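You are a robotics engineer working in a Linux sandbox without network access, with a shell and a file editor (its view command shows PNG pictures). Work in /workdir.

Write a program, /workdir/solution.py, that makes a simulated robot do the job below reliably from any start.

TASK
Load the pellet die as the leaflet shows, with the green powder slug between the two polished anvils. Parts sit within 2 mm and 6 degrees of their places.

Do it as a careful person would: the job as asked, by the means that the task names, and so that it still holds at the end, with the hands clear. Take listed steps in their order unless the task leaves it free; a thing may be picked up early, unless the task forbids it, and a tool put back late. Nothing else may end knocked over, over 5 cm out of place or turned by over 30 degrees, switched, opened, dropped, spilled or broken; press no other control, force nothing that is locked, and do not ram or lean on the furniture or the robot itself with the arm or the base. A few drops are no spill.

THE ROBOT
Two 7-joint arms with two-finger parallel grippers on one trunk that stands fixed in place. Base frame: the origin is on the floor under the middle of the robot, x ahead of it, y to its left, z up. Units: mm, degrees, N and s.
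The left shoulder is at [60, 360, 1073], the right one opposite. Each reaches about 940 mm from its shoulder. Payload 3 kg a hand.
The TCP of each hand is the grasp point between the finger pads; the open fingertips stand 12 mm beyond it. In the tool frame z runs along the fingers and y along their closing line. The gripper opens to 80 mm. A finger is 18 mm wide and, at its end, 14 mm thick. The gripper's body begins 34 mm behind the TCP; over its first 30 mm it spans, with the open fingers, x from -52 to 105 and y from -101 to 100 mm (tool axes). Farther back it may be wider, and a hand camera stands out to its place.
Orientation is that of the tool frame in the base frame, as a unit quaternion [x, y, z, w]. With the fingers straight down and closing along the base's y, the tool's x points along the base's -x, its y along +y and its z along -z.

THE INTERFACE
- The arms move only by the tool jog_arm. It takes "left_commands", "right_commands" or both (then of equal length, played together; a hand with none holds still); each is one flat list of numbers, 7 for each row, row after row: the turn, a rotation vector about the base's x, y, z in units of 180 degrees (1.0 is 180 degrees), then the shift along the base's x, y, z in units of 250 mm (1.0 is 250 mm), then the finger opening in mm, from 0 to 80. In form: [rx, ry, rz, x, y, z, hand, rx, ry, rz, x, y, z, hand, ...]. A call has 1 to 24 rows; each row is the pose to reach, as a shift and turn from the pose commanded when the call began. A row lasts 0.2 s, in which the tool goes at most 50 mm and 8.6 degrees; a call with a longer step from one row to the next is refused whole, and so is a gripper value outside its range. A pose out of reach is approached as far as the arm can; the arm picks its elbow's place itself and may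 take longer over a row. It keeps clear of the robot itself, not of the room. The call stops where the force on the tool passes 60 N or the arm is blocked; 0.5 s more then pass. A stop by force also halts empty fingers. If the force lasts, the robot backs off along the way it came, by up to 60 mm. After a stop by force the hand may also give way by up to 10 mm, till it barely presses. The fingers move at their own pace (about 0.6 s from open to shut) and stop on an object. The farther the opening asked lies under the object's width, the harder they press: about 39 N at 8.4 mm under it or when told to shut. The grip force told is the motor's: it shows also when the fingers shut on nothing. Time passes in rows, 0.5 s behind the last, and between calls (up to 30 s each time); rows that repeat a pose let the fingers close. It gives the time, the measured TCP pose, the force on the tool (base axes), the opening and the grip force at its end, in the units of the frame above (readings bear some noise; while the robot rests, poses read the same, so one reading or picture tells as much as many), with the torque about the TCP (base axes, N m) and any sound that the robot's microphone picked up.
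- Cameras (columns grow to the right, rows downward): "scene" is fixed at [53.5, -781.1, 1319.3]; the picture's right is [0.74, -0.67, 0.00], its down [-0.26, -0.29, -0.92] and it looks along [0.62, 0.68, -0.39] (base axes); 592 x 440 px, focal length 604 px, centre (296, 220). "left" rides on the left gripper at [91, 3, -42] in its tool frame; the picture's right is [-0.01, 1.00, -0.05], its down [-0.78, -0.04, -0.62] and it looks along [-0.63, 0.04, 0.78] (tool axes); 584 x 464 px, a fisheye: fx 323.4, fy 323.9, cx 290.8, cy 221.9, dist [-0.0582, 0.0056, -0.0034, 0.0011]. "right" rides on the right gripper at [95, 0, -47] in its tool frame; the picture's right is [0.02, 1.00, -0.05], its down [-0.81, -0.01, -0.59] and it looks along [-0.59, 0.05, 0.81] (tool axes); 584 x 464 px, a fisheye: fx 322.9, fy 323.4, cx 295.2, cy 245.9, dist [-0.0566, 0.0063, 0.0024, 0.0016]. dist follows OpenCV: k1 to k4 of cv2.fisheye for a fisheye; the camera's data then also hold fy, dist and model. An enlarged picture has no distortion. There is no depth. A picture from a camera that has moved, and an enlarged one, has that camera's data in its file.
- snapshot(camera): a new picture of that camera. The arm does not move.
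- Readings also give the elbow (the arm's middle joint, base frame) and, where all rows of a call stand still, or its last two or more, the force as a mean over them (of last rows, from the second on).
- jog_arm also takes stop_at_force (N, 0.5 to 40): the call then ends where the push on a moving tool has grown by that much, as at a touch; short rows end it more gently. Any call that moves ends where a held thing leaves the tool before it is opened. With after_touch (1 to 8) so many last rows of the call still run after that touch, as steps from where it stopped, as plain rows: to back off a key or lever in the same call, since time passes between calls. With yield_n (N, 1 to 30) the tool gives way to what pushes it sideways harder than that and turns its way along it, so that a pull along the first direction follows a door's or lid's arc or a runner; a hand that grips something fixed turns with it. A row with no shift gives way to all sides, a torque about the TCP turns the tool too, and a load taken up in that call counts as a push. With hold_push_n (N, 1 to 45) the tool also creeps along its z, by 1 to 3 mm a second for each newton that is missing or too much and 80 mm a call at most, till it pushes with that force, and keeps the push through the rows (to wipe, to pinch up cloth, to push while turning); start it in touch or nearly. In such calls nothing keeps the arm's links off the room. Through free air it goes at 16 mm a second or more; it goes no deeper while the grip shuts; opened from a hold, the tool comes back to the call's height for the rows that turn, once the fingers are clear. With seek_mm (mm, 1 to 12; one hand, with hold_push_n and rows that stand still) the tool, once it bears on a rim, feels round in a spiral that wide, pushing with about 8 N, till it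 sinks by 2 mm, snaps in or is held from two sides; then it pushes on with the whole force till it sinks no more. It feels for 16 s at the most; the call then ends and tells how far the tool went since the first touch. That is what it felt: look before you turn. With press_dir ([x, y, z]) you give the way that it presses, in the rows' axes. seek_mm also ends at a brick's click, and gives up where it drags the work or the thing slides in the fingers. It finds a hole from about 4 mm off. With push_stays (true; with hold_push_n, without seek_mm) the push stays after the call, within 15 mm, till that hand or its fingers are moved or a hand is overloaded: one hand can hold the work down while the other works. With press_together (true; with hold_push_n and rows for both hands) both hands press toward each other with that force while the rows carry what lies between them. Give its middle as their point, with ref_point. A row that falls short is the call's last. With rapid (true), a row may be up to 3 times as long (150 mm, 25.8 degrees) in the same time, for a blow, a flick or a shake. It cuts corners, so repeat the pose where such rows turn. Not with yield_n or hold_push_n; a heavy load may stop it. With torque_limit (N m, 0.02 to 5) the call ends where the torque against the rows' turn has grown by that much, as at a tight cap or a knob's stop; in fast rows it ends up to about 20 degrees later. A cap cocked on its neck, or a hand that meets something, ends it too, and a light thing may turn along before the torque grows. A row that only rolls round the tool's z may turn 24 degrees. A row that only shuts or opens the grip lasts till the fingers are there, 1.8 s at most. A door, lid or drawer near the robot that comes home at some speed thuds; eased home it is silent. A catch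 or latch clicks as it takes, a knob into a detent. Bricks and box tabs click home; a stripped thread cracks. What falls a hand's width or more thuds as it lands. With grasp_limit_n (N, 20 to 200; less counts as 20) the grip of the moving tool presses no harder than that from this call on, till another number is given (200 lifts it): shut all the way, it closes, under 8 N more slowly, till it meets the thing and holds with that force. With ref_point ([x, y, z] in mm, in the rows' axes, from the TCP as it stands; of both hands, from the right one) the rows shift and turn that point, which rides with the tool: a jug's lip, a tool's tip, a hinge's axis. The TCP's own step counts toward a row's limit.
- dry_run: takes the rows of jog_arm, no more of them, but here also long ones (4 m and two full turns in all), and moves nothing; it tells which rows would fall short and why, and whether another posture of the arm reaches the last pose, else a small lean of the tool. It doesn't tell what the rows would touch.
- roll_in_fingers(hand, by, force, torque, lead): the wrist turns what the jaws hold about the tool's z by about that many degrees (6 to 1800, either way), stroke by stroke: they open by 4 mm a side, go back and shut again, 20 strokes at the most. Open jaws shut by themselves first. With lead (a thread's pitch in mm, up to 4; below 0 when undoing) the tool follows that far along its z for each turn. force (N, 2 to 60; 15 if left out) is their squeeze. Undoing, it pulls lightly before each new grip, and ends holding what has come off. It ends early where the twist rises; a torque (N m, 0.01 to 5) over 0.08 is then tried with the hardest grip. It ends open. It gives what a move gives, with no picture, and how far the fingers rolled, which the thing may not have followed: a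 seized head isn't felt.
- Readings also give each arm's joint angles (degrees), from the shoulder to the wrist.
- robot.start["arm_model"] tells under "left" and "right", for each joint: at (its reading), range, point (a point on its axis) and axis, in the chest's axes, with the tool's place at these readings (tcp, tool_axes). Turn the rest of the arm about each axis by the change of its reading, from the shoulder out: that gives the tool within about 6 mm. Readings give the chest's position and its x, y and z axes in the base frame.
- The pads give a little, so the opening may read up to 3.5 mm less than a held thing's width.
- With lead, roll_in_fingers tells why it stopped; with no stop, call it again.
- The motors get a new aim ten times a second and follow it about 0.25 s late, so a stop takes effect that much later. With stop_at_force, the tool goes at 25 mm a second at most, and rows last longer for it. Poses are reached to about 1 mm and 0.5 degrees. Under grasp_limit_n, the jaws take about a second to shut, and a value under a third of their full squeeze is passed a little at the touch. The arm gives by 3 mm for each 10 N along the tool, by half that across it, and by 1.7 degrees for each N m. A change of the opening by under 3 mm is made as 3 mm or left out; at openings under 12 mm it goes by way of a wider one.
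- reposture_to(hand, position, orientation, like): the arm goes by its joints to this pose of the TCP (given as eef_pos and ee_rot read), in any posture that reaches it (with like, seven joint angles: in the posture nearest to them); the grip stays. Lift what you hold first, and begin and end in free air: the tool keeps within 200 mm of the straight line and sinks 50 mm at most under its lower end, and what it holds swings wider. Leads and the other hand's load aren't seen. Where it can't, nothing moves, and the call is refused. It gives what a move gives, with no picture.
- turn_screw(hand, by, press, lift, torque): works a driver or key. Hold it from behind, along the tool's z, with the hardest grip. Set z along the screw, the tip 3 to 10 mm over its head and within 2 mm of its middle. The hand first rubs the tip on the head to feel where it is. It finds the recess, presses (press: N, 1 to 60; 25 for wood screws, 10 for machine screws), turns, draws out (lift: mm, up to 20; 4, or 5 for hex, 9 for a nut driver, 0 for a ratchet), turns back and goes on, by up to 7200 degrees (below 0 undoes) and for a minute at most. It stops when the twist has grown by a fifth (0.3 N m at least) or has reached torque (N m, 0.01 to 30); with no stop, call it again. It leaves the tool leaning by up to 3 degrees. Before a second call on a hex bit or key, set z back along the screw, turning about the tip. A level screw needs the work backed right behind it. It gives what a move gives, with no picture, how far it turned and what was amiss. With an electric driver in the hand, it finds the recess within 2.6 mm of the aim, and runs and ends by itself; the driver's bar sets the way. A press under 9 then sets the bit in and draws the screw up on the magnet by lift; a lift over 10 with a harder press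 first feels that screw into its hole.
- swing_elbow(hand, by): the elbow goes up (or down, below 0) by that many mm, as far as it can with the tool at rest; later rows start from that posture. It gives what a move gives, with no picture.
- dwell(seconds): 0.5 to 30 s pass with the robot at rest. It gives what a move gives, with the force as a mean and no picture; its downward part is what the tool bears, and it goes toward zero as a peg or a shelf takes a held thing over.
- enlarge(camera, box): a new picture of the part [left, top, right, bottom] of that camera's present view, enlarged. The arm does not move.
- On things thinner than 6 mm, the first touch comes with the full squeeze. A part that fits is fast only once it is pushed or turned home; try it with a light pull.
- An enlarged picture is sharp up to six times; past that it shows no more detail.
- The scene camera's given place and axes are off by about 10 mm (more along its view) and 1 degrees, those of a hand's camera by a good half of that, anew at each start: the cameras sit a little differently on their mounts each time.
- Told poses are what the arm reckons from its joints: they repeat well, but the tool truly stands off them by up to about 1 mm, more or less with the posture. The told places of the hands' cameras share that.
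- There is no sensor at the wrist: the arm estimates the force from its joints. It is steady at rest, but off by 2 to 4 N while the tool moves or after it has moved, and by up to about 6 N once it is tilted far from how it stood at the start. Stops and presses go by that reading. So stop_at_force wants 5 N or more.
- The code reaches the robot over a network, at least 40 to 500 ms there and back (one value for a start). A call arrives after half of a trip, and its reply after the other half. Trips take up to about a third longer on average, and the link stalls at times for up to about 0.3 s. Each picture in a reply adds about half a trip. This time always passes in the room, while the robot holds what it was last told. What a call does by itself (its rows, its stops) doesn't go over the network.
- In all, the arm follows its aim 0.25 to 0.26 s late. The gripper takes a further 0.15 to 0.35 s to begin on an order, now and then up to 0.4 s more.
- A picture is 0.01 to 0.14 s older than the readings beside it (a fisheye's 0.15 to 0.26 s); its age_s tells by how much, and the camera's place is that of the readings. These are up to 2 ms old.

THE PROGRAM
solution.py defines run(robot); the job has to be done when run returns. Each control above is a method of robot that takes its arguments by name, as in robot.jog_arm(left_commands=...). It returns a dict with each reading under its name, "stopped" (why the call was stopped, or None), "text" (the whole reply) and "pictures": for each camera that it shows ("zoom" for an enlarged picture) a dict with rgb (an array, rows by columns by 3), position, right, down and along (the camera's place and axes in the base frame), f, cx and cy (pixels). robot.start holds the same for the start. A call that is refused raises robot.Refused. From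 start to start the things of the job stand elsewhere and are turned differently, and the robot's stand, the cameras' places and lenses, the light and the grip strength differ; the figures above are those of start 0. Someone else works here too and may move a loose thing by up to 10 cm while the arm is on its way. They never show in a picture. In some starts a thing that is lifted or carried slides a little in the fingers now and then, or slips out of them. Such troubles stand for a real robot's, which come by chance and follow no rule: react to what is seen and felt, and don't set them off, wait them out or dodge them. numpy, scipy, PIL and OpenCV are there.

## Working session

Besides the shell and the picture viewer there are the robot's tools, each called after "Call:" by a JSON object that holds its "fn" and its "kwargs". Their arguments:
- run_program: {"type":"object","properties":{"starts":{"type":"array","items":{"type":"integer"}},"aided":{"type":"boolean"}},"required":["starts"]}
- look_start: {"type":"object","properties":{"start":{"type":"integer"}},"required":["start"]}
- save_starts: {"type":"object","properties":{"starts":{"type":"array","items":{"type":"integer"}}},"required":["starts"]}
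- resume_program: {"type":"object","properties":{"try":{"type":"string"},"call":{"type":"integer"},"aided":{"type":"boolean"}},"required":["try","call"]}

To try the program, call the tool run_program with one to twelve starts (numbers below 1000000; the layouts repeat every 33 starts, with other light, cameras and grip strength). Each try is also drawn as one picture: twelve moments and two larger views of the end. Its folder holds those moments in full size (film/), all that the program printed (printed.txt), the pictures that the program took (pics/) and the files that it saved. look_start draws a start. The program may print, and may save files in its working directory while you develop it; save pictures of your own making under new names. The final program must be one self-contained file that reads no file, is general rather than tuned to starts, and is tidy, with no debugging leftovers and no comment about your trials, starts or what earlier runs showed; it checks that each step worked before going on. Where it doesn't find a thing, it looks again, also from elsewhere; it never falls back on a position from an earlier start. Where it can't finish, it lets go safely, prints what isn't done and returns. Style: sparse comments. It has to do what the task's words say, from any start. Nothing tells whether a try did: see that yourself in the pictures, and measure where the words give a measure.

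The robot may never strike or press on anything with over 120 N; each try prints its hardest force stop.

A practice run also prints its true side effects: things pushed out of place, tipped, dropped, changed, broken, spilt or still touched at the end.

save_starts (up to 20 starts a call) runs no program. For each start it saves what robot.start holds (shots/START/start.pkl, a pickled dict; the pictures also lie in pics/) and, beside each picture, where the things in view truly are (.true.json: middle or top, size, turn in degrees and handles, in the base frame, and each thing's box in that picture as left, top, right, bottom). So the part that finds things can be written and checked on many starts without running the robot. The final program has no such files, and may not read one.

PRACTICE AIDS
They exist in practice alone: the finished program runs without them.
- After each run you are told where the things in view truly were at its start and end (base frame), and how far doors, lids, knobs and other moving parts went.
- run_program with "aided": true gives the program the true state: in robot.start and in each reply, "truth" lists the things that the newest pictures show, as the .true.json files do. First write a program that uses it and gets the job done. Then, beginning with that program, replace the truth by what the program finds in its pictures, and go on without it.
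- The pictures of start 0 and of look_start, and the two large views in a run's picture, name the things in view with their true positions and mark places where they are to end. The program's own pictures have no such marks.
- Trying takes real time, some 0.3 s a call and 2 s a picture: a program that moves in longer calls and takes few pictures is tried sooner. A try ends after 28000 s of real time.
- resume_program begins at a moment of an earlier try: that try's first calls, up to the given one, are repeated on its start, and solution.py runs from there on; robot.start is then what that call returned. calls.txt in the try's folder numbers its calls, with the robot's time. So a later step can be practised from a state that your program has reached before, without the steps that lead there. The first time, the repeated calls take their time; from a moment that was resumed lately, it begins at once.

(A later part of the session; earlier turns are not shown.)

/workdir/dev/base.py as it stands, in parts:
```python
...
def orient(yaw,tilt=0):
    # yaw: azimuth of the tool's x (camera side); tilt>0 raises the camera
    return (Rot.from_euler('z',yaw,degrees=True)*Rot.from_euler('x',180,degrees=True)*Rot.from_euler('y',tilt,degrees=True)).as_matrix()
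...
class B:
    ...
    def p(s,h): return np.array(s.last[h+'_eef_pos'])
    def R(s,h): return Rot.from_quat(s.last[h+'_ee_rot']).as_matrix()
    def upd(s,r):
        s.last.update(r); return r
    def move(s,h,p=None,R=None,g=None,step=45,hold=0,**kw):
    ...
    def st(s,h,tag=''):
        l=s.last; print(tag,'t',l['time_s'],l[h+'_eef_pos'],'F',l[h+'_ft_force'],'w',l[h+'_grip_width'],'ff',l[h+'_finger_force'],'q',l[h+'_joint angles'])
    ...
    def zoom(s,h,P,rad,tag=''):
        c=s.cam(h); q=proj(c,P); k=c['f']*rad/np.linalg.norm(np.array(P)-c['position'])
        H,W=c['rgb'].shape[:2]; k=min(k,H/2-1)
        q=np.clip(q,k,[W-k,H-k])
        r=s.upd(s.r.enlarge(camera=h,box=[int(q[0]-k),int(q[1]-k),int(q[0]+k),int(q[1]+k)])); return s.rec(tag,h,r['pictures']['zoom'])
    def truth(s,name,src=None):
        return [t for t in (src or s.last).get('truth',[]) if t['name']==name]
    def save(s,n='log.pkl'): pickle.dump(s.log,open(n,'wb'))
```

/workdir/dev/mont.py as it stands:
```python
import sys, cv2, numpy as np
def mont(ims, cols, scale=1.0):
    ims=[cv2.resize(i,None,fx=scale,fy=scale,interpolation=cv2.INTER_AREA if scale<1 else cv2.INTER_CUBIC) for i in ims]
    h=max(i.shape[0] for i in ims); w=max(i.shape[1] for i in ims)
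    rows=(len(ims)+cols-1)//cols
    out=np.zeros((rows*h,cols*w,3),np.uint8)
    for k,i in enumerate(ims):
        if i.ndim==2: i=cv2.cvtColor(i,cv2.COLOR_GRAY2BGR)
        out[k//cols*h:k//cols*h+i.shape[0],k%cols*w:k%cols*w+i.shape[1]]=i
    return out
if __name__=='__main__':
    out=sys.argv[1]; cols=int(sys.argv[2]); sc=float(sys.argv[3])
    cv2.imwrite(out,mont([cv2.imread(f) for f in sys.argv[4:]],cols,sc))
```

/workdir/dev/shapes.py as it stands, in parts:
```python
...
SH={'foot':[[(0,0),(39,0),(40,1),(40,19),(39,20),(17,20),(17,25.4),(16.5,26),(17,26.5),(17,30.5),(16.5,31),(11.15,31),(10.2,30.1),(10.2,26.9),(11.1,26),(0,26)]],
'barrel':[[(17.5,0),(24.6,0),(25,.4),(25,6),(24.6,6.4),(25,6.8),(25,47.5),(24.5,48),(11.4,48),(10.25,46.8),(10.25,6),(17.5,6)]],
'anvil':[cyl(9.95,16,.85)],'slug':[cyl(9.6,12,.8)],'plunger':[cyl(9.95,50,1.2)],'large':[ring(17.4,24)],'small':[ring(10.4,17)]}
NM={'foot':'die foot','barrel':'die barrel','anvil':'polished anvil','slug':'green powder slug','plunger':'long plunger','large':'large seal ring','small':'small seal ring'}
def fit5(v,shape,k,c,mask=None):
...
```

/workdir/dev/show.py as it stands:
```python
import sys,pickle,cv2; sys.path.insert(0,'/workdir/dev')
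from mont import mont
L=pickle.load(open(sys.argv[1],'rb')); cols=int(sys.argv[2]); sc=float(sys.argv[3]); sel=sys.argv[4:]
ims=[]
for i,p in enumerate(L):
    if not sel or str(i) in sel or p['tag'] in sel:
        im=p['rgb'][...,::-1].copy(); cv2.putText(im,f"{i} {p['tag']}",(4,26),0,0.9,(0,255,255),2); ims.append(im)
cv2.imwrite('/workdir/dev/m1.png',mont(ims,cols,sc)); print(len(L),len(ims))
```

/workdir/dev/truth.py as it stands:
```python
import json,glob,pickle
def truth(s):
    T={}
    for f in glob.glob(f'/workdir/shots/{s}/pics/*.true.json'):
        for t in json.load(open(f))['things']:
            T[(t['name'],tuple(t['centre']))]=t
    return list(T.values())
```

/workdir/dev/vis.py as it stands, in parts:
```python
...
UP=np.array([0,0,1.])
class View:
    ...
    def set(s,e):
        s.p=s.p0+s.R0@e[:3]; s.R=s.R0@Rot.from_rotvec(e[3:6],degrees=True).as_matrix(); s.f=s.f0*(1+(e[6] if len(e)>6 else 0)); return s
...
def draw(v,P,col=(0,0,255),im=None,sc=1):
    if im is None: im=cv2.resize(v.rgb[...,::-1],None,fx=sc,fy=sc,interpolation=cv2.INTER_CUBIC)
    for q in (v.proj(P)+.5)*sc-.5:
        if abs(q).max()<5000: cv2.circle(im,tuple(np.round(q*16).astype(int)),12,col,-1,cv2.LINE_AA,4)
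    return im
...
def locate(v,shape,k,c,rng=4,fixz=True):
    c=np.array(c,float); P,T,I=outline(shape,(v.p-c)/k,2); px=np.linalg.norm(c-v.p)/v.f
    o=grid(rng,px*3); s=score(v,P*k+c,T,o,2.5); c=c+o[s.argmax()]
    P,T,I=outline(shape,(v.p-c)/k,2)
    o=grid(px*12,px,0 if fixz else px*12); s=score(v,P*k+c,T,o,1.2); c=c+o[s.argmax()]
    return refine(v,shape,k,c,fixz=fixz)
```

View /workdir/dev/m1.png

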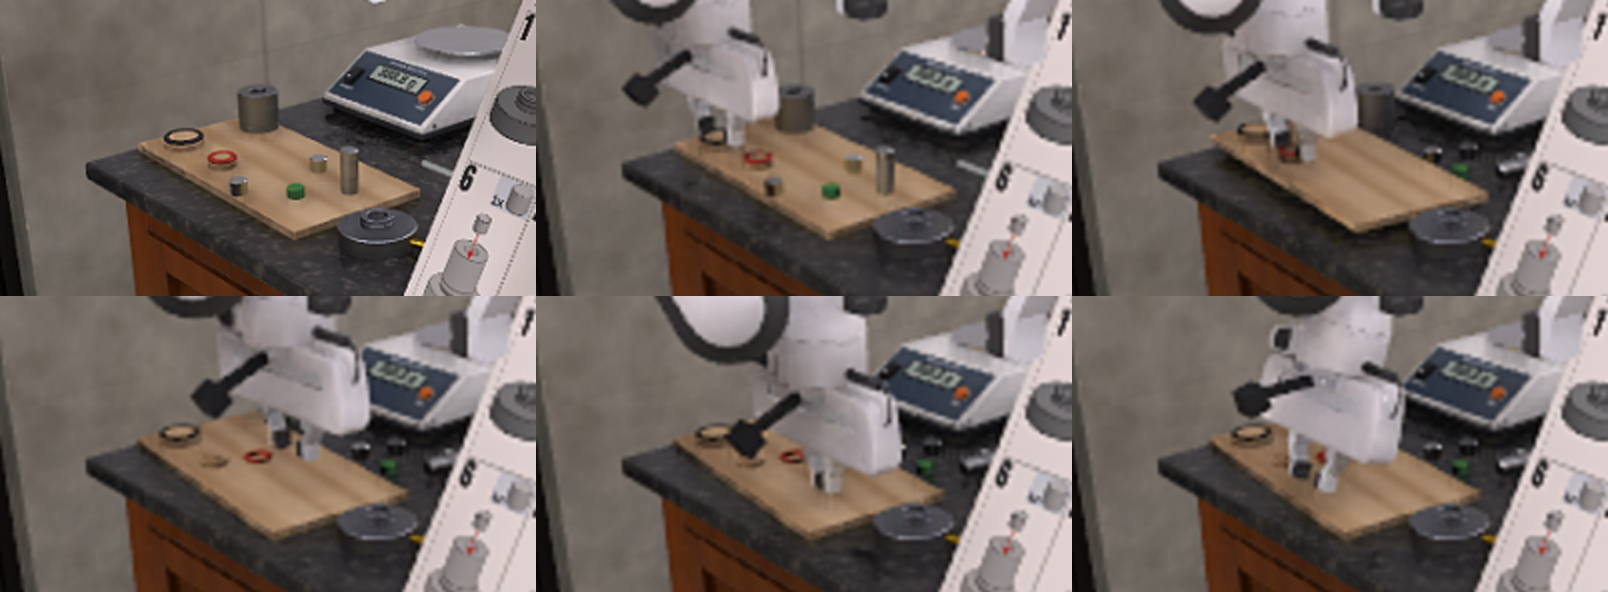

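```bash
cd /workdir; python3 - <<'E'
import sys; sys.path.insert(0,'dev')
from truth import truth
for s in range(36):
    T={t['name']:t for t in truth(s)}
    zb=T['die barrel']['foot_top_z'][0]
    print(s,T['die foot']['size'][0],T['large seal ring']['tilt'],[z-zb for z in T['large seal ring']['foot_top_z']],[z-zb for z in T['small seal ring']['foot_top_z']],end=' | ' if s%3<2 else '\n')
E
cat > dev/exp2.py <<'E'
np.set_printoptions(precision=2,suppress=True,linewidth=150)
def run(robot):
    b=B(robot)
    try: go(b,robot)
    finally: b.save()
def go(b,robot):
    h='left'; k=.95; e=np.array([-4.18,2.9,-15.13,.04,.4,-.46]); zb=858.7
    b.move('right',[350,-450,1200])
    b.move(h,[660,200,1000],orient(180))
    def tr(n):
        for nn in (NM[n],'die parts board'):
            for t in b.truth(nn): print('     ',nn,t['centre'],t['tilt'],t['foot_top_z'])
    # touch the board
    b.move(h,[700,180,900],g=30); b.move(h,[700,180,874],step=10,hold=2)
    for i in range(7):
        r=b.upd(robot.jog_arm(left_commands=[0,0,0,0,0,-1/250,30]*3)); print('z',r['left_eef_pos'],r.get('left_mean force'))
    b.move(h,[700,180,960])
    def test(n,i,yaw,tilt,tip,limit):
        c=np.array(b.truth(NM[n],robot.start)[i]['centre']); c[2]=zb+(8*k if n in('large','small') else 0)
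        r=max(r for r,z in SH[n][0])*k; H=max(z for r,z in SH[n][0])*k; R=orient(yaw,tilt)
        t=np.radians(abs(tilt)); off=UP*(tip+4*np.cos(t)+7.5*np.sin(t))-R@[0,0,8]
        b.move(h,[c[0],c[1],960],R,g=2*r+12); b.move(h,c+off+UP*40,R,hold=1)
        v=View(b.zoom(h,c+UP*H/2,max(r,H/2)*1.2+8,n)).set(e); c,sc=locate(v,SH[n],k,c,4); print(n,'at',c,sc)
        b.move(h,c+off+UP*15,R); b.move(h,c+off,R,step=5,hold=2); b.st(h,'down')
        b.move(h,g=0,hold=2,grasp_limit_n=limit); b.st(h,'shut')
        b.zoom('scene',c,45,n+' shut'); tr(n)
        for j in range(4):
            r_=b.upd(robot.jog_arm(left_commands=[0,0,0,0,0,2/250,0]*3)); print('z',r_['left_eef_pos'],r_.get('left_mean force'),r_['left_grip_width'],r_['stopped'])
        b.zoom('scene',c,45,n+' up'); tr(n); b.zoom(h,c+UP*8,r*1.2+6,n)
        b.move(h,c+off,R,step=3,stop_at_force=8); b.st(h,'back'); b.move(h,g=2*r+12,hold=2); b.move(h,[c[0],c[1],960],R)
    test('large',0,238,0,1.8,20); test('small',0,238,0,1.8,20)
E
cat dev/base.py dev/vis.py dev/shapes.py dev/exp2.py > solution.py
```

```text
0 76.0 0 [8.0, 12.0] [7.0, 12.0] | 1 85.0 0 [9.0, 14.0] [9.0, 14.0] | 2 77.0 0 [7.0, 12.0] [7.0, 12.0]
3 85.0 0 [7.0, 12.0] [7.0, 12.0] | 4 75.0 0 [8.0, 13.0] [8.0, 13.0] | 5 79.0 0 [8.0, 13.0] [8.0, 13.0]
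6 87.0 1 [7.0, 14.0] [8.0, 13.0] | 7 76.0 0 [9.0, 14.0] [9.0, 13.0] | 8 86.0 0 [7.0, 13.0] [7.0, 13.0]
9 83.0 0 [8.0, 13.0] [8.0, 13.0] | 10 83.0 0 [8.0, 14.0] [8.0, 14.0] | 11 74.0 0 [8.0, 12.0] [8.0, 12.0]
12 77.0 0 [7.0, 12.0] [7.0, 12.0] | 13 78.0 0 [8.0, 13.0] [8.0, 13.0] | 14 85.0 0 [8.0, 13.0] [8.0, 13.0]
15 85.0 0 [7.0, 12.0] [7.0, 12.0] | 16 83.0 0 [8.0, 13.0] [8.0, 13.0] | 17 81.0 0 [8.0, 13.0] [8.0, 13.0]
18 74.0 0 [8.0, 12.0] [8.0, 12.0] | 19 77.0 0 [9.0, 14.0] [9.0, 14.0] | 20 83.0 0 [8.0, 13.0] [8.0, 13.0]
21 85.0 6 [5.0, 16.0] [8.0, 13.0] | 22 81.0 0 [9.0, 14.0] [9.0, 14.0] | 23 81.0 0 [8.0, 13.0] [8.0, 13.0]
24 86.0 0 [9.0, 14.0] [9.0, 14.0] | 25 74.0 0 [9.0, 14.0] [9.0, 13.0] | 26 79.0 0 [8.0, 13.0] [8.0, 13.0]
27 80.0 0 [8.0, 13.0] [8.0, 13.0] | 28 75.0 0 [9.0, 14.0] [9.0, 14.0] | 29 87.0 0 [9.0, 14.0] [9.0, 14.0]
30 86.0 0 [8.0, 13.0] [8.0, 13.0] | 31 79.0 0 [7.0, 12.0] [7.0, 12.0] | 32 85.0 0 [8.0, 14.0] [8.0, 14.0]
33 76.0 0 [8.0, 12.0] [7.0, 12.0] | 34 85.0 0 [9.0, 14.0] [9.0, 14.0] | 35 77.0 0 [7.0, 12.0] [7.0, 12.0]
```

Call:
{"fn": "run_program", "kwargs": {"starts": [0], "aided": true}}

```text
start 0: the program ran to its end; ended at 56 s after 44 calls; force stops 0; side effects: none; picture: runs/006_start0/film.png
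truly, at the start (base frame, mm): die foot middle [674.0, -72.0, 864.0], turned -161.0 degrees; large seal ring middle [661.0, 263.0, 869.0], turned -4.0 degrees; polished anvil middle [629.0, 105.0, 866.0], turned -113.0 degrees; die barrel middle [762.0, 256.0, 881.0], turned 99.0 degrees; green powder slug middle [667.0, 59.0, 864.0], turned -169.0 degrees; polished anvil middle [728.0, 99.0, 866.0], turned -60.0 degrees; long plunger middle [716.0, 31.0, 882.0], turned -51.0 degrees; small seal ring middle [658.0, 180.0, 869.0], turned -7.0 degrees; die leaflet middle [686.0, -392.0, 982.0], turned -90.0 degrees; die parts board middle [700.0, 147.0, 860.0], turned -92.0 degrees; balance power switch middle [907.0, 251.0, 895.0], turned to -7.0 degrees (shut -7.0, open 7.0); balance tare button middle [909.0, 122.0, 896.0], slid to -0.0 (shut 0.0, open 3.0); chalk suspension tube middle [875.0, -228.0, 902.0], turned -90.0 degrees; chalk suspension tube middle [876.0, -305.0, 902.0], turned -90.0 degrees; hot plate stirrer speed dial middle [896.0, -123.0, 902.0], turned to 101.3 degrees (shut 0.0, open 240.0)
truly, at the end (base frame, mm): die foot middle [674.0, -72.0, 864.0], turned -161.0 degrees; large seal ring middle [662.0, 262.0, 870.0], turned -2.0 degrees; polished anvil middle [629.0, 104.0, 866.0], turned -113.0 degrees; die barrel middle [763.0, 254.0, 881.0], turned 98.0 degrees; green powder slug middle [667.0, 58.0, 864.0], turned -169.0 degrees; polished anvil middle [728.0, 98.0, 866.0], turned -60.0 degrees; long plunger middle [715.0, 29.0, 882.0], turned -52.0 degrees; small seal ring middle [659.0, 178.0, 870.0], turned -5.0 degrees; die parts board middle [701.0, 145.0, 860.0], turned -92.0 degrees; balance tare button middle [909.0,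 122.0, 896.0], slid to -0.0 (shut 0.0, open 3.0); balance power switch middle [907.0, 251.0, 895.0], turned to -7.0 degrees (shut -7.0, open 7.0); glass rod middle [839.0, -45.0, 853.0], turned -90.0 degrees; hot plate stirrer heat dial middle [895.0, -26.0, 902.0], turned to 200.2 degrees (shut 0.0, open 240.0); main bench first top drawer middle [773.0, 40.0, 677.0], slid to 0.0 (shut 0.0, open 370.0); hot plate stirrer power switch middle [896.0, -74.0, 895.0], turned to -7.0 degrees (shut -7.0, open 7.0); balance middle [1002.0, 186.0, 883.0], turned -90.0 degrees
truly, parts that move: balance power switch turns from -7 (shut) to 7 (open) degrees: -7 at the start, -7 to -7 on the way, -7 at the end; balance tare button slides from 0 (shut) to 3 (open) mm: -0 at the start, -0 to -0 on the way, -0 at the end; hot plate stirrer speed dial turns from 0 (shut) to 240 (open) degrees: 101.3 at the start, 101.3 to 101.3 on the way, 101.3 at the end; hot plate stirrer heat dial turns from 0 (shut) to 240 (open) degrees: 200.2 at the start, 200.2 to 200.2 on the way, 200.2 at the end; hot plate stirrer power switch turns from -7 (shut) to 7 (open) degrees: -7 at the start, -7 to -7 on the way, -7 at the end; main bench first top drawer slides from 0 (shut) to 370 (open) mm: 0 at the start, 0 to 0 on the way, 0 at the end; balance pan slides from -1 (shut) to 6 (open) mm: -0 at the start, -0 to -0 on the way, -0 at the end
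z [700.1, 180.2, 873.4] [1.37, -1.26, 2.0]
z [699.3, 179.4, 872.3] [2.41, -1.84, 1.77]
z [699.3, 179.1, 871.7] [2.01, -0.79, 1.21]
z [699.3, 179.5, 870.9] [2.45, -0.76, 2.15]
z [699.3, 179.5, 870.9] [1.04, -0.26, 5.46]
z [699.3, 179.5, 870.9] [0.15, 0.06, 7.21]
z [699.3, 179.5, 870.9] [-0.51, 0.27, 8.77]
large at [661.69 263.53 866.3 ] 0.5875486381322957
down t 25.2 [661.4, 264.4, 879.7] F [0.5, -1.9, 2.7] w 57.3 ff 0.1 q [13.0, 25.1, -4.1, 114.4, 2.4, 40.6, 65.5]
shut t 27.6 [661.2, 264.1, 879.7] F [0.3, -1.3, 0.5] w 44.8 ff 18.3 q [13.0, 25.0, -4.0, 114.4, 2.6, 40.6, 65.4]
      large seal ring [661.0, 264.0, 869.0] 0 [867.0, 872.0]
      die parts board [700.0, 147.0, 860.0] 0 [849.0, 870.0]
z [661.2, 264.0, 879.9] [1.4, -1.74, -4.28] 44.8 None
z [661.6, 264.2, 881.6] [0.8, -2.4, -6.05] 44.8 None
z [661.5, 264.2, 883.8] [1.66, -1.84, -7.92] 44.8 None
z [661.5, 264.2, 885.9] [1.4, -1.08, -7.88] 44.8 None
      large seal ring [661.0, 264.0, 875.0] 1 [872.0, 878.0]
      die parts board [700.0, 147.0, 863.0] 3 [849.0, 878.0]
back t 34.5 [662.1, 263.6, 881.8] F [0.9, 1.0, 0.5] w 44.8 ff 18.3 q [12.6, 24.7, -3.7, 114.8, 3.2, 39.7, 64.8]
small at [659.72 179.4  866.3 ] 0.6272189349112426
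down t 43.1 [659.9, 179.6, 879.2] F [-1.3, -0.6, 2.1] w 44.8 ff 0.1 q [18.5, 27.6, -1.9, 110.1, 1.5, 42.4, 73.8]
shut t 45.2 [659.9, 179.6, 879.2] F [-0.1, -0.1, 1.6] w 31.4 ff 18.0 q [18.8, 27.5, -2.1, 110.4, 1.0, 42.0, 74.3]
      small seal ring [659.0, 179.0, 869.0] 0 [866.0, 871.0]
      die parts board [702.0, 146.0, 860.0] 0 [849.0, 870.0]
z [659.8, 179.8, 879.3] [0.01, -0.43, -2.83] 31.4 None
z [659.9, 180.3, 881.2] [0.3, -0.66, -4.25] 31.4 None
z [660.0, 180.5, 883.7] [0.15, -1.25, -4.36] 31.4 None
z [659.8, 180.0, 885.2] [0.96, -0.14, -4.92] 31.4 None
      small seal ring [659.0, 179.0, 875.0] 2 [872.0, 878.0]
      die parts board [701.0, 146.0, 863.0] 2 [849.0, 877.0]
back t 52.2 [659.7, 179.3, 880.7] F [-0.6, -0.3, -1.1] w 31.4 ff 18.7 q [18.6, 27.4, -1.9, 110.3, 1.4, 42.4, 73.8]
```

```bash
cd /workdir; python3 dev/show.py runs/006_start0/log.pkl 3 0.9 1 2 3 5 6 7
```

```text
8 6
```

View /workdir/dev/m1.png

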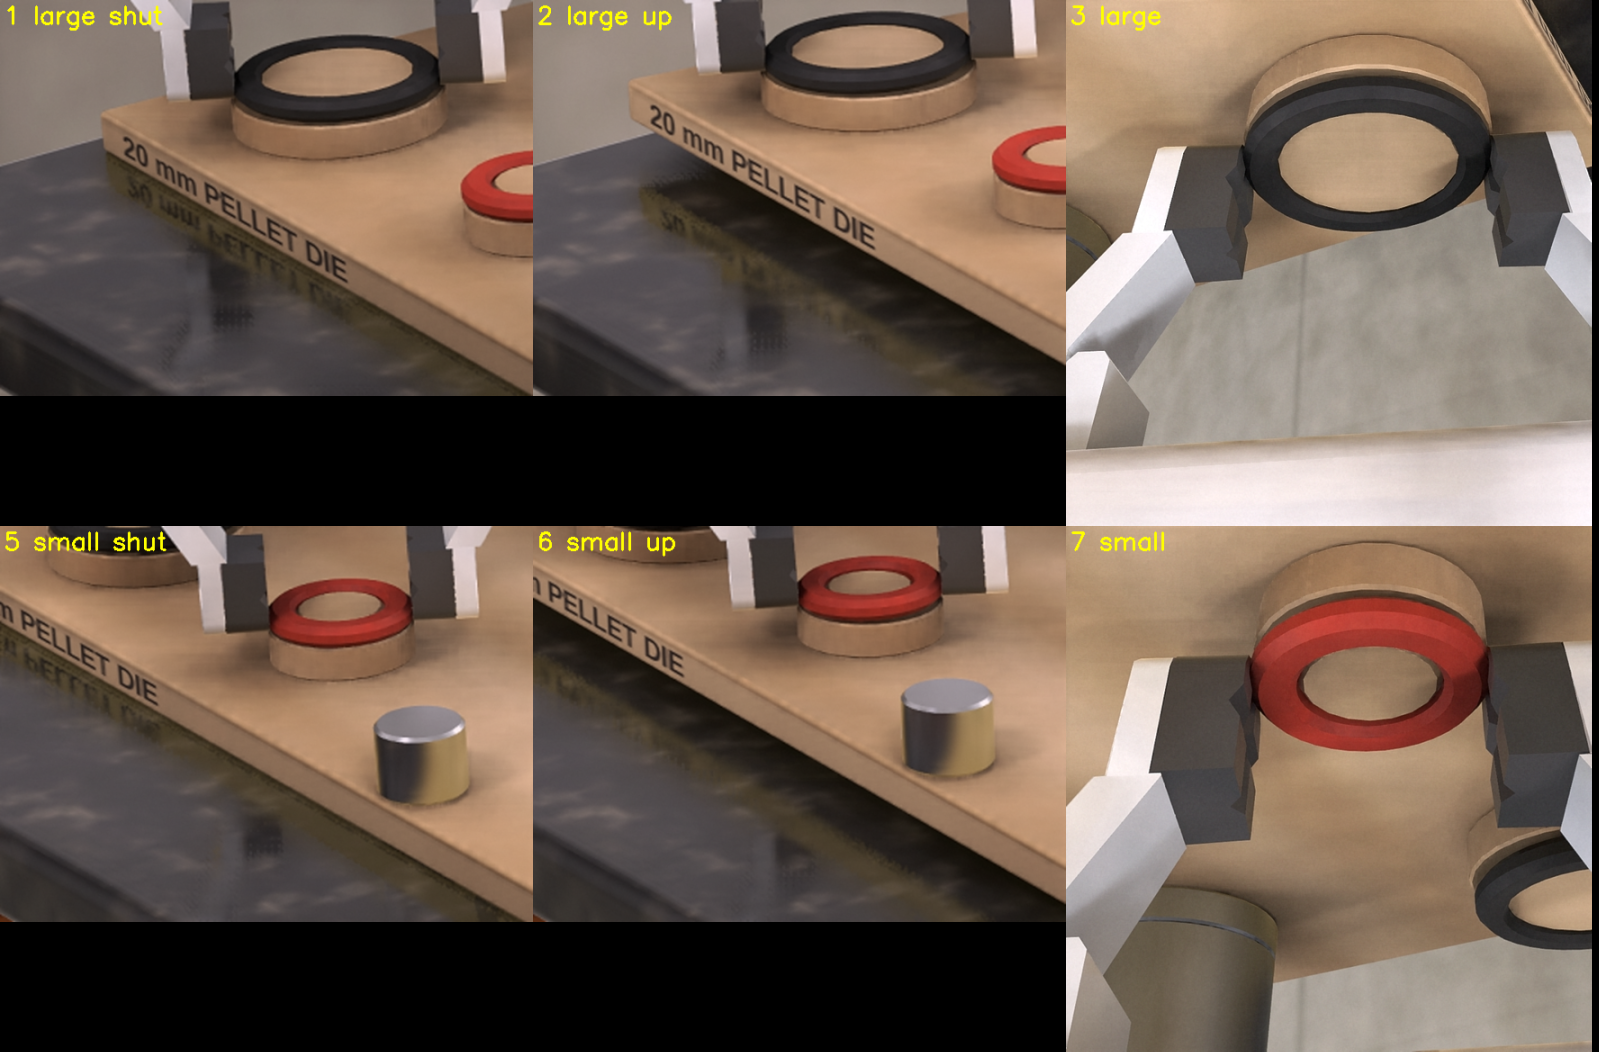

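```bash
cd /workdir; cat > dev/exp2.py <<'E'
np.set_printoptions(precision=2,suppress=True,linewidth=150)
def run(robot):
    b=B(robot)
    try: go(b,robot)
    finally: b.save()
def go(b,robot):
    h='left'; k=.95; e=np.array([-4.18,2.9,-15.13,.04,.4,-.46]); zb=858.9
    b.move('right',[350,-450,1200])
    b.move(h,[660,200,1000],orient(180))
    def jog(dz,g,n=3): 
        b.grip[h]=g
        return b.upd(robot.jog_arm(left_commands=[0,0,0,0,0,dz/250,float(g)]*n))
    out=[]
    for g in (52,45,52,44.8,52,44.6,52,44.4,52,44.2,50,45,49,45,40,45,40,45.3,44,46.5,48,46):
        out.append((g,jog(0,g)['left_grip_width']))
    print(out)
    def tr(n):
        return [(t['centre'],t['tilt'],t['size'][:2]) for nn in (NM[n],'die parts board') for t in b.truth(nn)]
    def test(n,i,yaw,tilt,tip):
        c=np.array(b.truth(NM[n],robot.start)[i]['centre']); c[2]=zb+(8*k if n in('large','small') else 0)
        r=max(r for r,z in SH[n][0])*k; H=max(z for r,z in SH[n][0])*k; R=orient(yaw,tilt)
        t=np.radians(abs(tilt)); off=UP*(tip+4*np.cos(t)+7.5*np.sin(t))-R@[0,0,8]
        b.move(h,[c[0],c[1],960],R,g=2*r+8); b.move(h,c+off+UP*30,R,hold=1)
        v=View(b.zoom(h,c+UP*H/2,max(r,H/2)*1.2+8,n)).set(e); c,sc=locate(v,SH[n],k,c,4); print(n,'at',c,sc)
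        b.move(h,c+off,R,step=10,hold=2); b.move(h,c+off,R,hold=2); b.st(h,'down')
        for d in (0,-.4,-.8,-1.2,-1.6,-2.2):
            r1=jog(0,2*r+d); jog(3,2*r+d); r2=jog(4,2*r+d)
            b.zoom('scene',c,45,n+' %.1f'%d)
            print('ask %.1f'%(2*r+d),r1['left_grip_width'],r1['left_finger_force'],'up',r2['left_grip_width'],r2['left_finger_force'],r2['left_mean force'][2],tr(n))
            jog(-4,2*r+d); r3=jog(-3,2*r+d); jog(0,2*r+8); print('    back',r3['left_eef_pos'],r3['left_mean force'])
        b.move(h,[c[0],c[1],960],R)
    test('large',0,238,0,.8); test('small',0,238,0,.8)
E
cat dev/base.py dev/vis.py dev/shapes.py dev/exp2.py > solution.py
```

```text
(no output)
```

Call:
{"fn": "run_program", "kwargs": {"starts": [0], "aided": true}}

```text
start 0: the program ran to its end; ended at 165 s after 120 calls; force stops 0; side effects: none; picture: runs/007_start0/film.png
truly, at the start (base frame, mm): die foot middle [674.0, -72.0, 864.0], turned -161.0 degrees; large seal ring middle [661.0, 263.0, 869.0], turned -4.0 degrees; polished anvil middle [629.0, 105.0, 866.0], turned -113.0 degrees; die barrel middle [762.0, 256.0, 881.0], turned 99.0 degrees; green powder slug middle [667.0, 59.0, 864.0], turned -169.0 degrees; polished anvil middle [728.0, 99.0, 866.0], turned -60.0 degrees; long plunger middle [716.0, 31.0, 882.0], turned -51.0 degrees; small seal ring middle [658.0, 180.0, 869.0], turned -7.0 degrees; die leaflet middle [686.0, -392.0, 982.0], turned -90.0 degrees; die parts board middle [700.0, 147.0, 860.0], turned -92.0 degrees; balance power switch middle [907.0, 251.0, 895.0], turned to -7.0 degrees (shut -7.0, open 7.0); balance tare button middle [909.0, 122.0, 896.0], slid to -0.0 (shut 0.0, open 3.0);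 chalk suspension tube middle [875.0, -228.0, 902.0], turned -90.0 degrees; chalk suspension tube middle [876.0, -305.0, 902.0], turned -90.0 degrees; hot plate stirrer speed dial middle [896.0, -123.0, 902.0], turned to 101.3 degrees (shut 0.0, open 240.0)
truly, at the end (base frame, mm): die foot middle [674.0, -72.0, 864.0], turned -161.0 degrees; large seal ring middle [661.0, 263.0, 869.0], turned -2.0 degrees; polished anvil middle [629.0, 105.0, 866.0], turned -113.0 degrees; die barrel middle [762.0, 256.0, 881.0], turned 99.0 degrees; green powder slug middle [668.0, 58.0, 864.0], turned -168.0 degrees; polished anvil middle [729.0, 99.0, 866.0], turned -60.0 degrees; long plunger middle [716.0, 30.0, 882.0], turned -51.0 degrees; small seal ring middle [659.0, 179.0, 869.0], turned -2.0 degrees; die parts board middle [701.0, 146.0, 860.0], turned -92.0 degrees; balance tare button middle [909.0, 122.0, 896.0], slid to -0.0 (shut 0.0, open 3.0); balance power switch middle [907.0, 251.0, 895.0], turned to -7.0 degrees (shut -7.0, open 7.0); glass rod middle [839.0, -45.0, 853.0], turned -90.0 degrees; hot plate stirrer heat dial middle [895.0, -26.0, 902.0], turned to 200.2 degrees (shut 0.0, open 240.0); main bench first top drawer middle [773.0, 40.0, 677.0], slid to 0.0 (shut 0.0, open 370.0); hot plate stirrer power switch middle [896.0, -74.0, 895.0], turned to -7.0 degrees (shut -7.0, open 7.0); balance middle [1002.0, 186.0, 883.0], turned -90.0 degrees
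truly, parts that move: balance power switch turns from -7 (shut) to 7 (open) degrees: -7 at the start, -7 to -7 on the way, -7 at the end; balance tare button slides from 0 (shut) to 3 (open) mm: -0 at the start, -0 to -0 on the way, -0 at the end; hot plate stirrer speed dial turns from 0 (shut) to 240 (open) degrees: 101.3 at the start, 101.3 to 101.3 on the way, 101.3 at the end; hot plate stirrer heat dial turns from 0 (shut) to 240 (open) degrees: 200.2 at the start, 200.2 to 200.2 on the way, 200.2 at the end; hot plate stirrer power switch turns from -7 (shut) to 7 (open) degrees: -7 at the start, -7 to -7 on the way, -7 at the end; main bench first top drawer slides from 0 (shut) to 370 (open) mm: 0 at the start, 0 to 0 on the way, 0 at the end; balance pan slides from -1 (shut) to 6 (open) mm: -0 at the start, -0 to -0 on the way, -0 at the end
, (45, 45.1), (40, 40.0), (45.3, 45.1), (44, 45.1), (46.5, 45.1), (48, 48.0), (46, 45.1)]
large at [661.99 263.63 866.5 ] 0.6081081081081081
down t 45.2 [661.8, 264.5, 879.5] F [0.6, -1.6, 1.2] w 54.1 ff 0.1 q [11.5, 25.1, -2.5, 114.3, 1.7, 40.6, 65.7]
ask 45.6 46.1 0.6 up 46.1 0.0 0.59 [([661.0, 263.0, 869.0], 0, [46.0, 46.0]), ([700.0, 147.0, 860.0], 0, [314.0, 162.0])]
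    back [661.2, 263.6, 880.1] [1.08, -1.86, 3.37]
ask 45.2 45.4 2.2 up 45.1 0.1 0.82 [([661.0, 263.0, 869.0], 0, [46.0, 46.0]), ([700.0, 147.0, 860.0], 0, [314.0, 162.0])]
    back [661.7, 264.2, 881.3] [-0.62, 0.27, 7.38]
ask 44.8 45.4 3.1 up 44.5 0.1 0.17 [([661.0, 263.0, 869.0], 0, [46.0, 46.0]), ([700.0, 147.0, 860.0], 0, [314.0, 162.0])]
    back [662.1, 264.3, 882.8] [-0.76, -0.67, 8.07]
ask 44.4 44.5 0.0 up 44.5 0.1 1.41 [([661.0, 263.0, 869.0], 0, [46.0, 46.0]), ([700.0, 147.0, 860.0], 0, [314.0, 162.0])]
    back [662.1, 264.1, 882.5] [-0.67, -1.09, 8.59]
ask 44.0 43.8 0.8 up 43.8 0.0 0.76 [([661.0, 263.0, 869.0], 0, [46.0, 46.0]), ([700.0, 147.0, 860.0], 0, [314.0, 162.0])]
    back [662.2, 264.3, 882.9] [-0.74, 0.11, 8.71]
ask 43.4 42.9 0.8 up 42.9 0.0 1.26 [([661.0, 263.0, 869.0], 1, [46.0, 46.0]), ([700.0, 147.0, 860.0], 0, [314.0, 162.0])]
    back [662.5, 264.2, 883.1] [-0.71, -1.36, 7.77]
small at [658.48 179.08 866.5 ] 0.5882352941176471
down t 106.1 [658.9, 179.3, 878.7] F [0.5, -1.7, 2.1] w 40.0 ff 0.1 q [17.5, 27.6, -0.7, 110.1, 0.3, 42.7, 74.4]
ask 32.3 32.3 1.1 up 32.3 0.6 0.01 [([658.0, 179.0, 876.0], 1, [32.0, 32.0]), ([701.0, 147.0, 860.0], 0, [314.0, 162.0])]
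    back [658.6, 179.3, 879.2] [1.74, -2.37, 2.86]
ask 31.9 32.3 0.3 up 32.3 0.4 -0.66 [([658.0, 179.0, 875.0], 0, [32.0, 32.0]), ([701.0, 147.0, 860.0], 0, [314.0, 162.0])]
    back [658.7, 179.6, 878.8] [0.28, -1.17, 2.34]
ask 31.5 32.0 3.3 up 31.4 0.1 0.69 [([658.0, 179.0, 869.0], 0, [32.0, 32.0]), ([701.0, 147.0, 860.0], 0, [314.0, 162.0])]
    back [658.9, 179.5, 882.2] [-2.26, 0.89, 8.28]
ask 31.1 31.7 0.1 up 31.7 0.0 0.77 [([658.0, 179.0, 869.0], 0, [32.0, 32.0]), ([701.0, 147.0, 860.0], 0, [314.0, 162.0])]
    back [659.2, 179.8, 881.6] [-1.31, 0.61, 8.55]
ask 30.7 32.0 4.6 up 30.7 0.1 0.52 [([659.0, 179.0, 869.0], 0, [32.0, 32.0]), ([701.0, 146.0, 860.0], 0, [314.0, 162.0])]
    back [659.6, 179.6, 882.4] [-1.08, -0.97, 9.69]
ask 30.1 30.4 2.6 up 30.4 1.8 -1.11 [([659.0, 179.0, 872.0], 0, [32.0, 32.0]), ([701.0, 146.0, 860.0], 0, [314.0, 162.0])]
    back [659.5, 179.7, 882.9] [-1.61, -0.16, 8.99]
```

```bash
cd /workdir; python3 dev/show.py runs/007_start0/log.pkl 6 0.5 1 2 3 4 5 6 8 9 10 11 12 13; head -4 runs/007_start0/printed.txt
```

```text
14 12
[(52, 51.8), (45, 45.1), (52, 51.8), (44.8, 45.1), (52, 51.8), (44.6, 45.1), (52, 51.8), (44.4, 44.2), (52, 51.8), (44.2, 44.2), (50, 49.9), (45, 45.1), (49, 49.0), (45, 45.1), (40, 40.0), (45, 45.1), (40, 40.0), (45.3, 45.1), (44, 45.1), (46.5, 45.1), (48, 48.0), (46, 45.1)]
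large at [661.99 263.63 866.5 ] 0.6081081081081081
down t 45.2 [661.8, 264.5, 879.5] F [0.6, -1.6, 1.2] w 54.1 ff 0.1 q [11.5, 25.1, -2.5, 114.3, 1.7, 40.6, 65.7]
ask 45.6 46.1 0.6 up 46.1 0.0 0.59 [([661.0, 263.0, 869.0], 0, [46.0, 46.0]), ([700.0, 147.0, 860.0], 0, [314.0, 162.0])]
```

View /workdir/dev/m1.png

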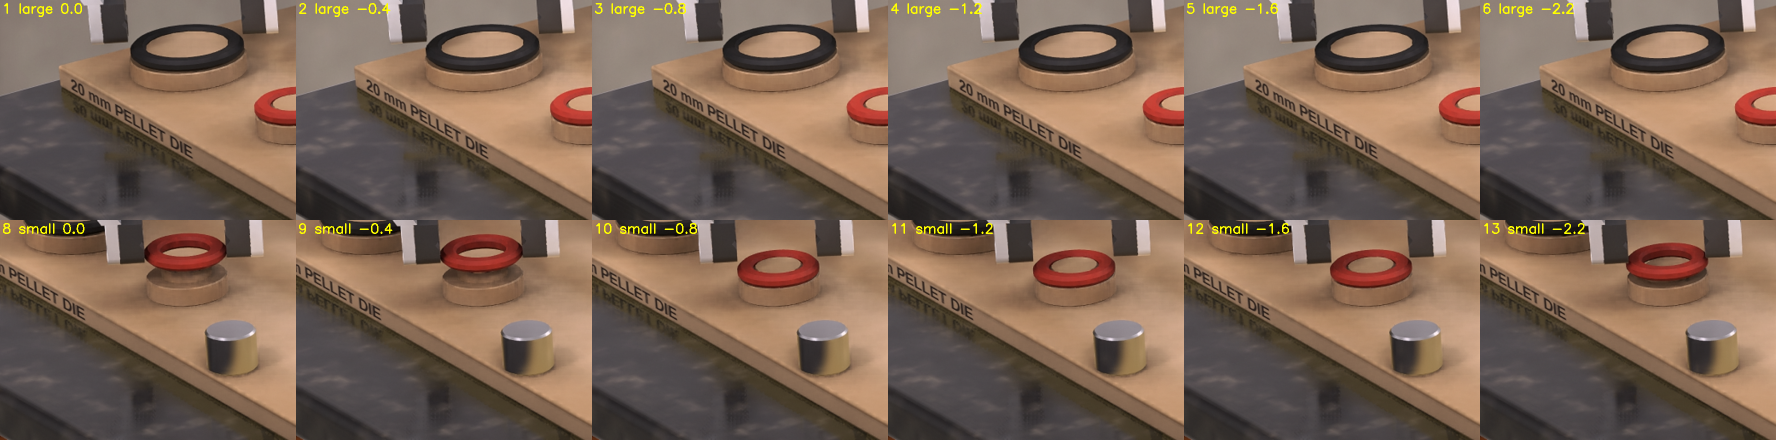

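```bash
cd /workdir; cat > dev/exp2.py <<'E'
np.set_printoptions(precision=2,suppress=True,linewidth=150)
def run(robot):
    b=B(robot)
    try: go(b,robot)
    finally: b.save()
def go(b,robot):
    h='left'; k=.95; e=np.array([-4.18,2.9,-15.13,.04,.4,-.46]); zb=858.9
    b.move('right',[350,-450,1200])
    b.move(h,[660,200,1000],orient(180))
    def jog(dz,g,n=3,tw=0,ramp=False): 
        b.grip[h]=g; rows=[]
        for i in range(1,n+1):
            f=i/n if ramp else 1; rows+=[0,0,tw/180*f,0,0,dz/250*f,float(g)]
        if ramp: rows+=rows[-7:]*2
        return b.upd(robot.jog_arm(left_commands=rows))
    def tr(n):
        return [(t['centre'],t['tilt'],t['yaw']) for nn in (NM[n],'die parts board') for t in b.truth(nn)]
    def test(n,tip,ds):
        c=np.array(b.truth(NM[n],robot.start)[0]['centre']); c[2]=zb+8*k
        r=max(r for r,z in SH[n][0])*k; H=max(z for r,z in SH[n][0])*k; R=orient(200,0); off=UP*(12+tip)
        b.move(h,[c[0],c[1],960],R,g=2*r+8)
        for d in ds:
            b.move(h,c+off+UP*20,R,hold=1)
            v=View(b.zoom(h,c+UP*H/2,max(r,H/2)*1.2+8,'x')).set(e); c,sc=locate(v,SH[n],k,c,4); print(n,'at',c,sc)
            if sc<.4: break
            b.move(h,c+off,R,step=10,hold=2); b.move(h,c+off,R,hold=2); b.st(h,'down')
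            r1=jog(0,2*r+d); jog(5,2*r+d,10,40,True); r2=jog(3,2*r+d)
            b.zoom('scene',c,45,n)
            print('ask %.1f'%(2*r+d),r1['left_grip_width'],r1['left_finger_force'],'up',r2['left_grip_width'],r2['left_finger_force'],r2['left_mean force'][2],tr(n))
            up=tr(n)[0][0][2]>872
            if up: jog(-3,2*r+d); r3=jog(-5,2*r+d,10,-40,True)
            jog(0,2*r+8)
        b.move(h,[c[0],c[1],960],R)
    def test2(n,i,yaw,tilt,tip,limit):
        c=np.array(b.truth(NM[n],robot.start)[i]['centre']); c[2]=zb
        r=max(r for r,z in SH[n][0])*k; H=max(z for r,z in SH[n][0])*k; R=orient(yaw,tilt)
        t=np.radians(abs(tilt)); off=UP*(tip+4*np.cos(t)+7.5*np.sin(t))-R@[0,0,8]
        b.move(h,[c[0],c[1],960],R,g=2*r+12); b.move(h,c+off+UP*40,R,hold=1)
        v=View(b.zoom(h,c+UP*H/2,max(r,H/2)*1.2+8,'x')).set(e); c,sc=locate(v,SH[n],k,c,4); print(n,'at',c,sc)
        if sc<.5: b.move(h,[c[0],c[1],960],R); return
        b.move(h,c+off+UP*15,R); b.move(h,c+off,R,step=5,stop_at_force=8); b.st(h,'down')
        b.move(h,g=0,hold=2,grasp_limit_n=limit); b.st(h,'shut'); rel=b.R(h).T@(c-b.p(h))
        for dz in (0,40):
            if dz: b.move(h,b.p(h)+UP*8,step=3); b.move(h,b.p(h)+UP*(dz-8),step=20,hold=2); b.st(h,'up')
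            c2=b.p(h)+b.R(h)@rel
            pic=b.zoom(h,c2+UP*H/2,max(r,H/2)*1.2+6,'held'); v=View(pic).set(e); x,sc,P=fit5(v,SH[n],k,c2); pic['rgb0']=pic['rgb']; pic['rgb']=draw(v,P[::3])[...,::-1]
            print('  held',x[:3]-c2,x[3:],round(sc,2),tr(n)[:-1])
        b.move(h,c+off+UP*10,R); b.move(h,c+off,R,step=3,stop_at_force=8); b.st(h,'back'); b.move(h,g=2*r+12,hold=2); b.move(h,[c[0],c[1],960],R)
    test2('slug',0,180,0,4,20);test2('anvil',0,180,20,4,200); test2('slug',0,180,20,3,200)
    b.move(h,[700,200,1000],orient(90)); test2('barrel',0,0,20,15,200); test2('plunger',0,-20,20,25,200)
    b.move(h,[700,200,1000],orient(90)); b.move(h,[660,200,1000],orient(180))
    test('large',.6,(-.4,-.8,-1.2,-1.6,-2.2)); test('small',.6,(-.4,-.8,-1.2,-1.6,-2.2))
E
cat dev/base.py dev/vis.py dev/shapes.py dev/exp2.py > solution.py
```

```text
(no output)
```

Call:
{"fn": "run_program", "kwargs": {"starts": [0], "aided": true}}

```text
start 0: the program ran to its end; ended at 168 s after 126 calls; force stops 0; side effects: glass rod was pushed out of place; picture: runs/008_start0/film.png
truly, at the start (base frame, mm): die foot middle [674.0, -72.0, 864.0], turned -161.0 degrees; large seal ring middle [661.0, 263.0, 869.0], turned -4.0 degrees; polished anvil middle [629.0, 105.0, 866.0], turned -113.0 degrees; die barrel middle [762.0, 256.0, 881.0], turned 99.0 degrees; green powder slug middle [667.0, 59.0, 864.0], turned -169.0 degrees; polished anvil middle [728.0, 99.0, 866.0], turned -60.0 degrees; long plunger middle [716.0, 31.0, 882.0], turned -51.0 degrees; small seal ring middle [658.0, 180.0, 869.0], turned -7.0 degrees; die leaflet middle [686.0, -392.0, 982.0], turned -90.0 degrees; die parts board middle [700.0, 147.0, 860.0], turned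 -92.0 degrees; balance power switch middle [907.0, 251.0, 895.0], turned to -7.0 degrees (shut -7.0, open 7.0); balance tare button middle [909.0, 122.0, 896.0], slid to -0.0 (shut 0.0, open 3.0); chalk suspension tube middle [875.0, -228.0, 902.0], turned -90.0 degrees; chalk suspension tube middle [876.0, -305.0, 902.0], turned -90.0 degrees; hot plate stirrer speed dial middle [896.0, -123.0, 902.0], turned to 101.3 degrees (shut 0.0, open 240.0)
truly, at the end (base frame, mm): die foot middle [674.0, -72.0, 864.0], turned -161.0 degrees; large seal ring middle [659.0, 259.0, 869.0], turned 26.0 degrees; polished anvil middle [703.0, 105.0, 866.0], turned -86.0 degrees; die barrel middle [752.0, 301.0, 881.0], turned 127.0 degrees; green powder slug middle [761.0, 80.0, 864.0], turned -140.0 degrees; polished anvil middle [796.0, 146.0, 866.0], turned -32.0 degrees; long plunger middle [817.0, 81.0, 882.0], turned -24.0 degrees; small seal ring middle [696.0, 184.0, 869.0], turned 23.0 degrees; die parts board middle [748.0, 175.0, 860.0], turned -64.0 degrees; balance tare button middle [909.0, 122.0, 896.0], slid to -0.0 (shut 0.0, open 3.0); balance power switch middle [907.0, 251.0, 895.0], turned to -7.0 degrees (shut -7.0, open 7.0); hot plate stirrer heat dial middle [895.0, -26.0, 902.0], turned to 200.2 degrees (shut 0.0, open 240.0); glass rod middle [864.0, -46.0, 853.0], turned -98.0 degrees; main bench first top drawer middle [773.0, 40.0, 677.0], slid to 0.0 (shut 0.0, open 370.0); hot plate stirrer power switch middle [896.0, -74.0, 895.0], turned to -7.0 degrees (shut -7.0, open 7.0); balance middle [1002.0, 186.0, 883.0], turned -90.0 degrees
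truly, parts that move: balance power switch turns from -7 (shut) to 7 (open) degrees: -7 at the start, -7 to -7 on the way, -7 at the end; balance tare button slides from 0 (shut) to 3 (open) mm: -0 at the start, -0 to -0 on the way, -0 at the end; hot plate stirrer speed dial turns from 0 (shut) to 240 (open) degrees: 101.3 at the start, 101.3 to 101.3 on the way, 101.3 at the end; hot plate stirrer heat dial turns from 0 (shut) to 240 (open) degrees: 200.2 at the start, 200.2 to 200.2 on the way, 200.2 at the end; hot plate stirrer power switch turns from -7 (shut) to 7 (open) degrees: -7 at the start, -7 to -7 on the way, -7 at the end; main bench first top drawer slides from 0 (shut) to 370 (open) mm: 0 at the start, 0 to 0 on the way, 0 at the end; balance pan slides from -1 (shut) to 6 (open) mm: -0 at the start, -0 to -0 on the way, -0 at the end
2, 104.5, -36.2, 25.3, -146.4]
  held [-0.21  0.27 -1.  ] [-0.42  0.15] 0.94 [([761.0, 256.0, 881.0], 0, 99.0)]
up t 65.7 [758.6, 255.4, 926.5] F [0.2, -1.8, -7.8] w 47.0 ff 38.9 q [-15.9, 32.5, 26.3, 104.8, -33.1, 28.9, -149.0]
  held [-0.26  0.49 -0.83] [-0.39  0.28] 0.93 [([761.0, 256.0, 920.0], 0, 99.0)]
back t 68.4 [758.5, 256.1, 887.4] F [-0.1, -3.0, -2.4] w 47.0 ff 39.0 q [-14.0, 36.2, 23.4, 104.5, -36.1, 25.4, -146.1]
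plunger at [715.81  30.63 858.9 ] 0.9240506329113924
down t 77.0 [713.3, 32.0, 896.8] F [-0.4, -3.0, 2.6] w 31.0 ff 0.1 q [0.2, 40.8, 29.7, 97.8, -40.4, 30.4, -147.0]
shut t 78.7 [713.3, 31.9, 897.0] F [-0.6, -3.1, 2.5] w 18.9 ff 38.7 q [0.2, 40.8, 29.7, 97.8, -40.4, 30.4, -147.0]
  held [ 0.85  0.37 -0.45] [-0.89 -0.08] 0.93 [([716.0, 31.0, 882.0], 0, -52.0)]
up t 81.9 [713.2, 31.4, 937.0] F [0.3, -1.7, -1.9] w 18.9 ff 38.6 q [-2.0, 37.4, 32.9, 97.7, -36.9, 34.5, -149.8]
  held [ 0.46  1.03 -0.55] [-0.66  1.15] 0.93 [([716.0, 31.0, 923.0], 1, -52.0)]
back t 84.9 [714.2, 32.8, 897.0] F [0.8, -1.6, 1.2] w 18.9 ff 38.8 q [-0.5, 41.1, 30.4, 97.5, -39.9, 30.9, -148.2]
large at [661.1  262.47 866.5 ] 0.6867704280155642
down t 99.9 [661.2, 262.3, 879.0] F [1.0, -1.0, 1.1] w 53.8 ff 0.1 q [6.2, 25.1, 3.1, 114.4, -2.4, 40.3, 30.9]
ask 45.2 45.1 1.3 up 44.8 0.0 -0.53 [([661.0, 263.0, 869.0], 0, -2.0), ([701.0, 147.0, 860.0], 0, -92.0)]
large at [660.89 261.89 866.5 ] 0.6457925636007827
down t 113.2 [660.7, 261.8, 879.0] F [0.0, -1.0, 1.0] w 53.8 ff 0.1 q [6.8, 25.0, 2.6, 114.5, -2.0, 40.4, 30.4]
ask 44.8 45.1 1.6 up 44.8 0.1 -0.25 [([661.0, 262.0, 869.0], 0, -2.0), ([701.0, 146.0, 860.0], 0, -92.0)]
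large at [660.6  261.85 866.5 ] 0.6536964980544747
down t 126.2 [660.7, 261.6, 879.4] F [-0.1, -1.2, 2.1] w 53.8 ff 0.1 q [7.2, 25.0, 2.2, 114.5, -1.2, 40.4, 29.9]
ask 44.4 44.2 36.2 up 44.2 0.0 -0.4 [([659.0, 259.0, 869.0], 0, 26.0), ([748.0, 174.0, 860.0], 0, -64.0)]
large at [658.96 258.05 866.5 ] 0.6627680311890838
down t 143.2 [658.2, 258.2, 879.0] F [0.8, -0.7, 1.4] w 54.1 ff 0.1 q [8.1, 24.8, 1.6, 114.8, -0.8, 40.5, 30.6]
ask 44.0 45.1 5.0 up 44.2 0.0 -3.37 [([658.0, 258.0, 869.0], 0, 26.0), ([748.0, 174.0, 860.0], 0, -64.0)]
large at [658.13 257.6  866.5 ] 0.6771037181996086
down t 154.7 [658.0, 257.6, 879.3] F [2.4, -1.9, 0.6] w 54.1 ff 0.1 q [8.4, 24.8, 1.4, 114.8, -0.5, 40.4, 30.0]
ask 43.4 44.8 7.7 up 42.9 0.0 -0.38 [([659.0, 259.0, 869.0], 0, 26.0), ([748.0, 175.0, 860.0], 0, -64.0)]
small at [659.76 181.39 866.5 ] 0.14454277286135694
```

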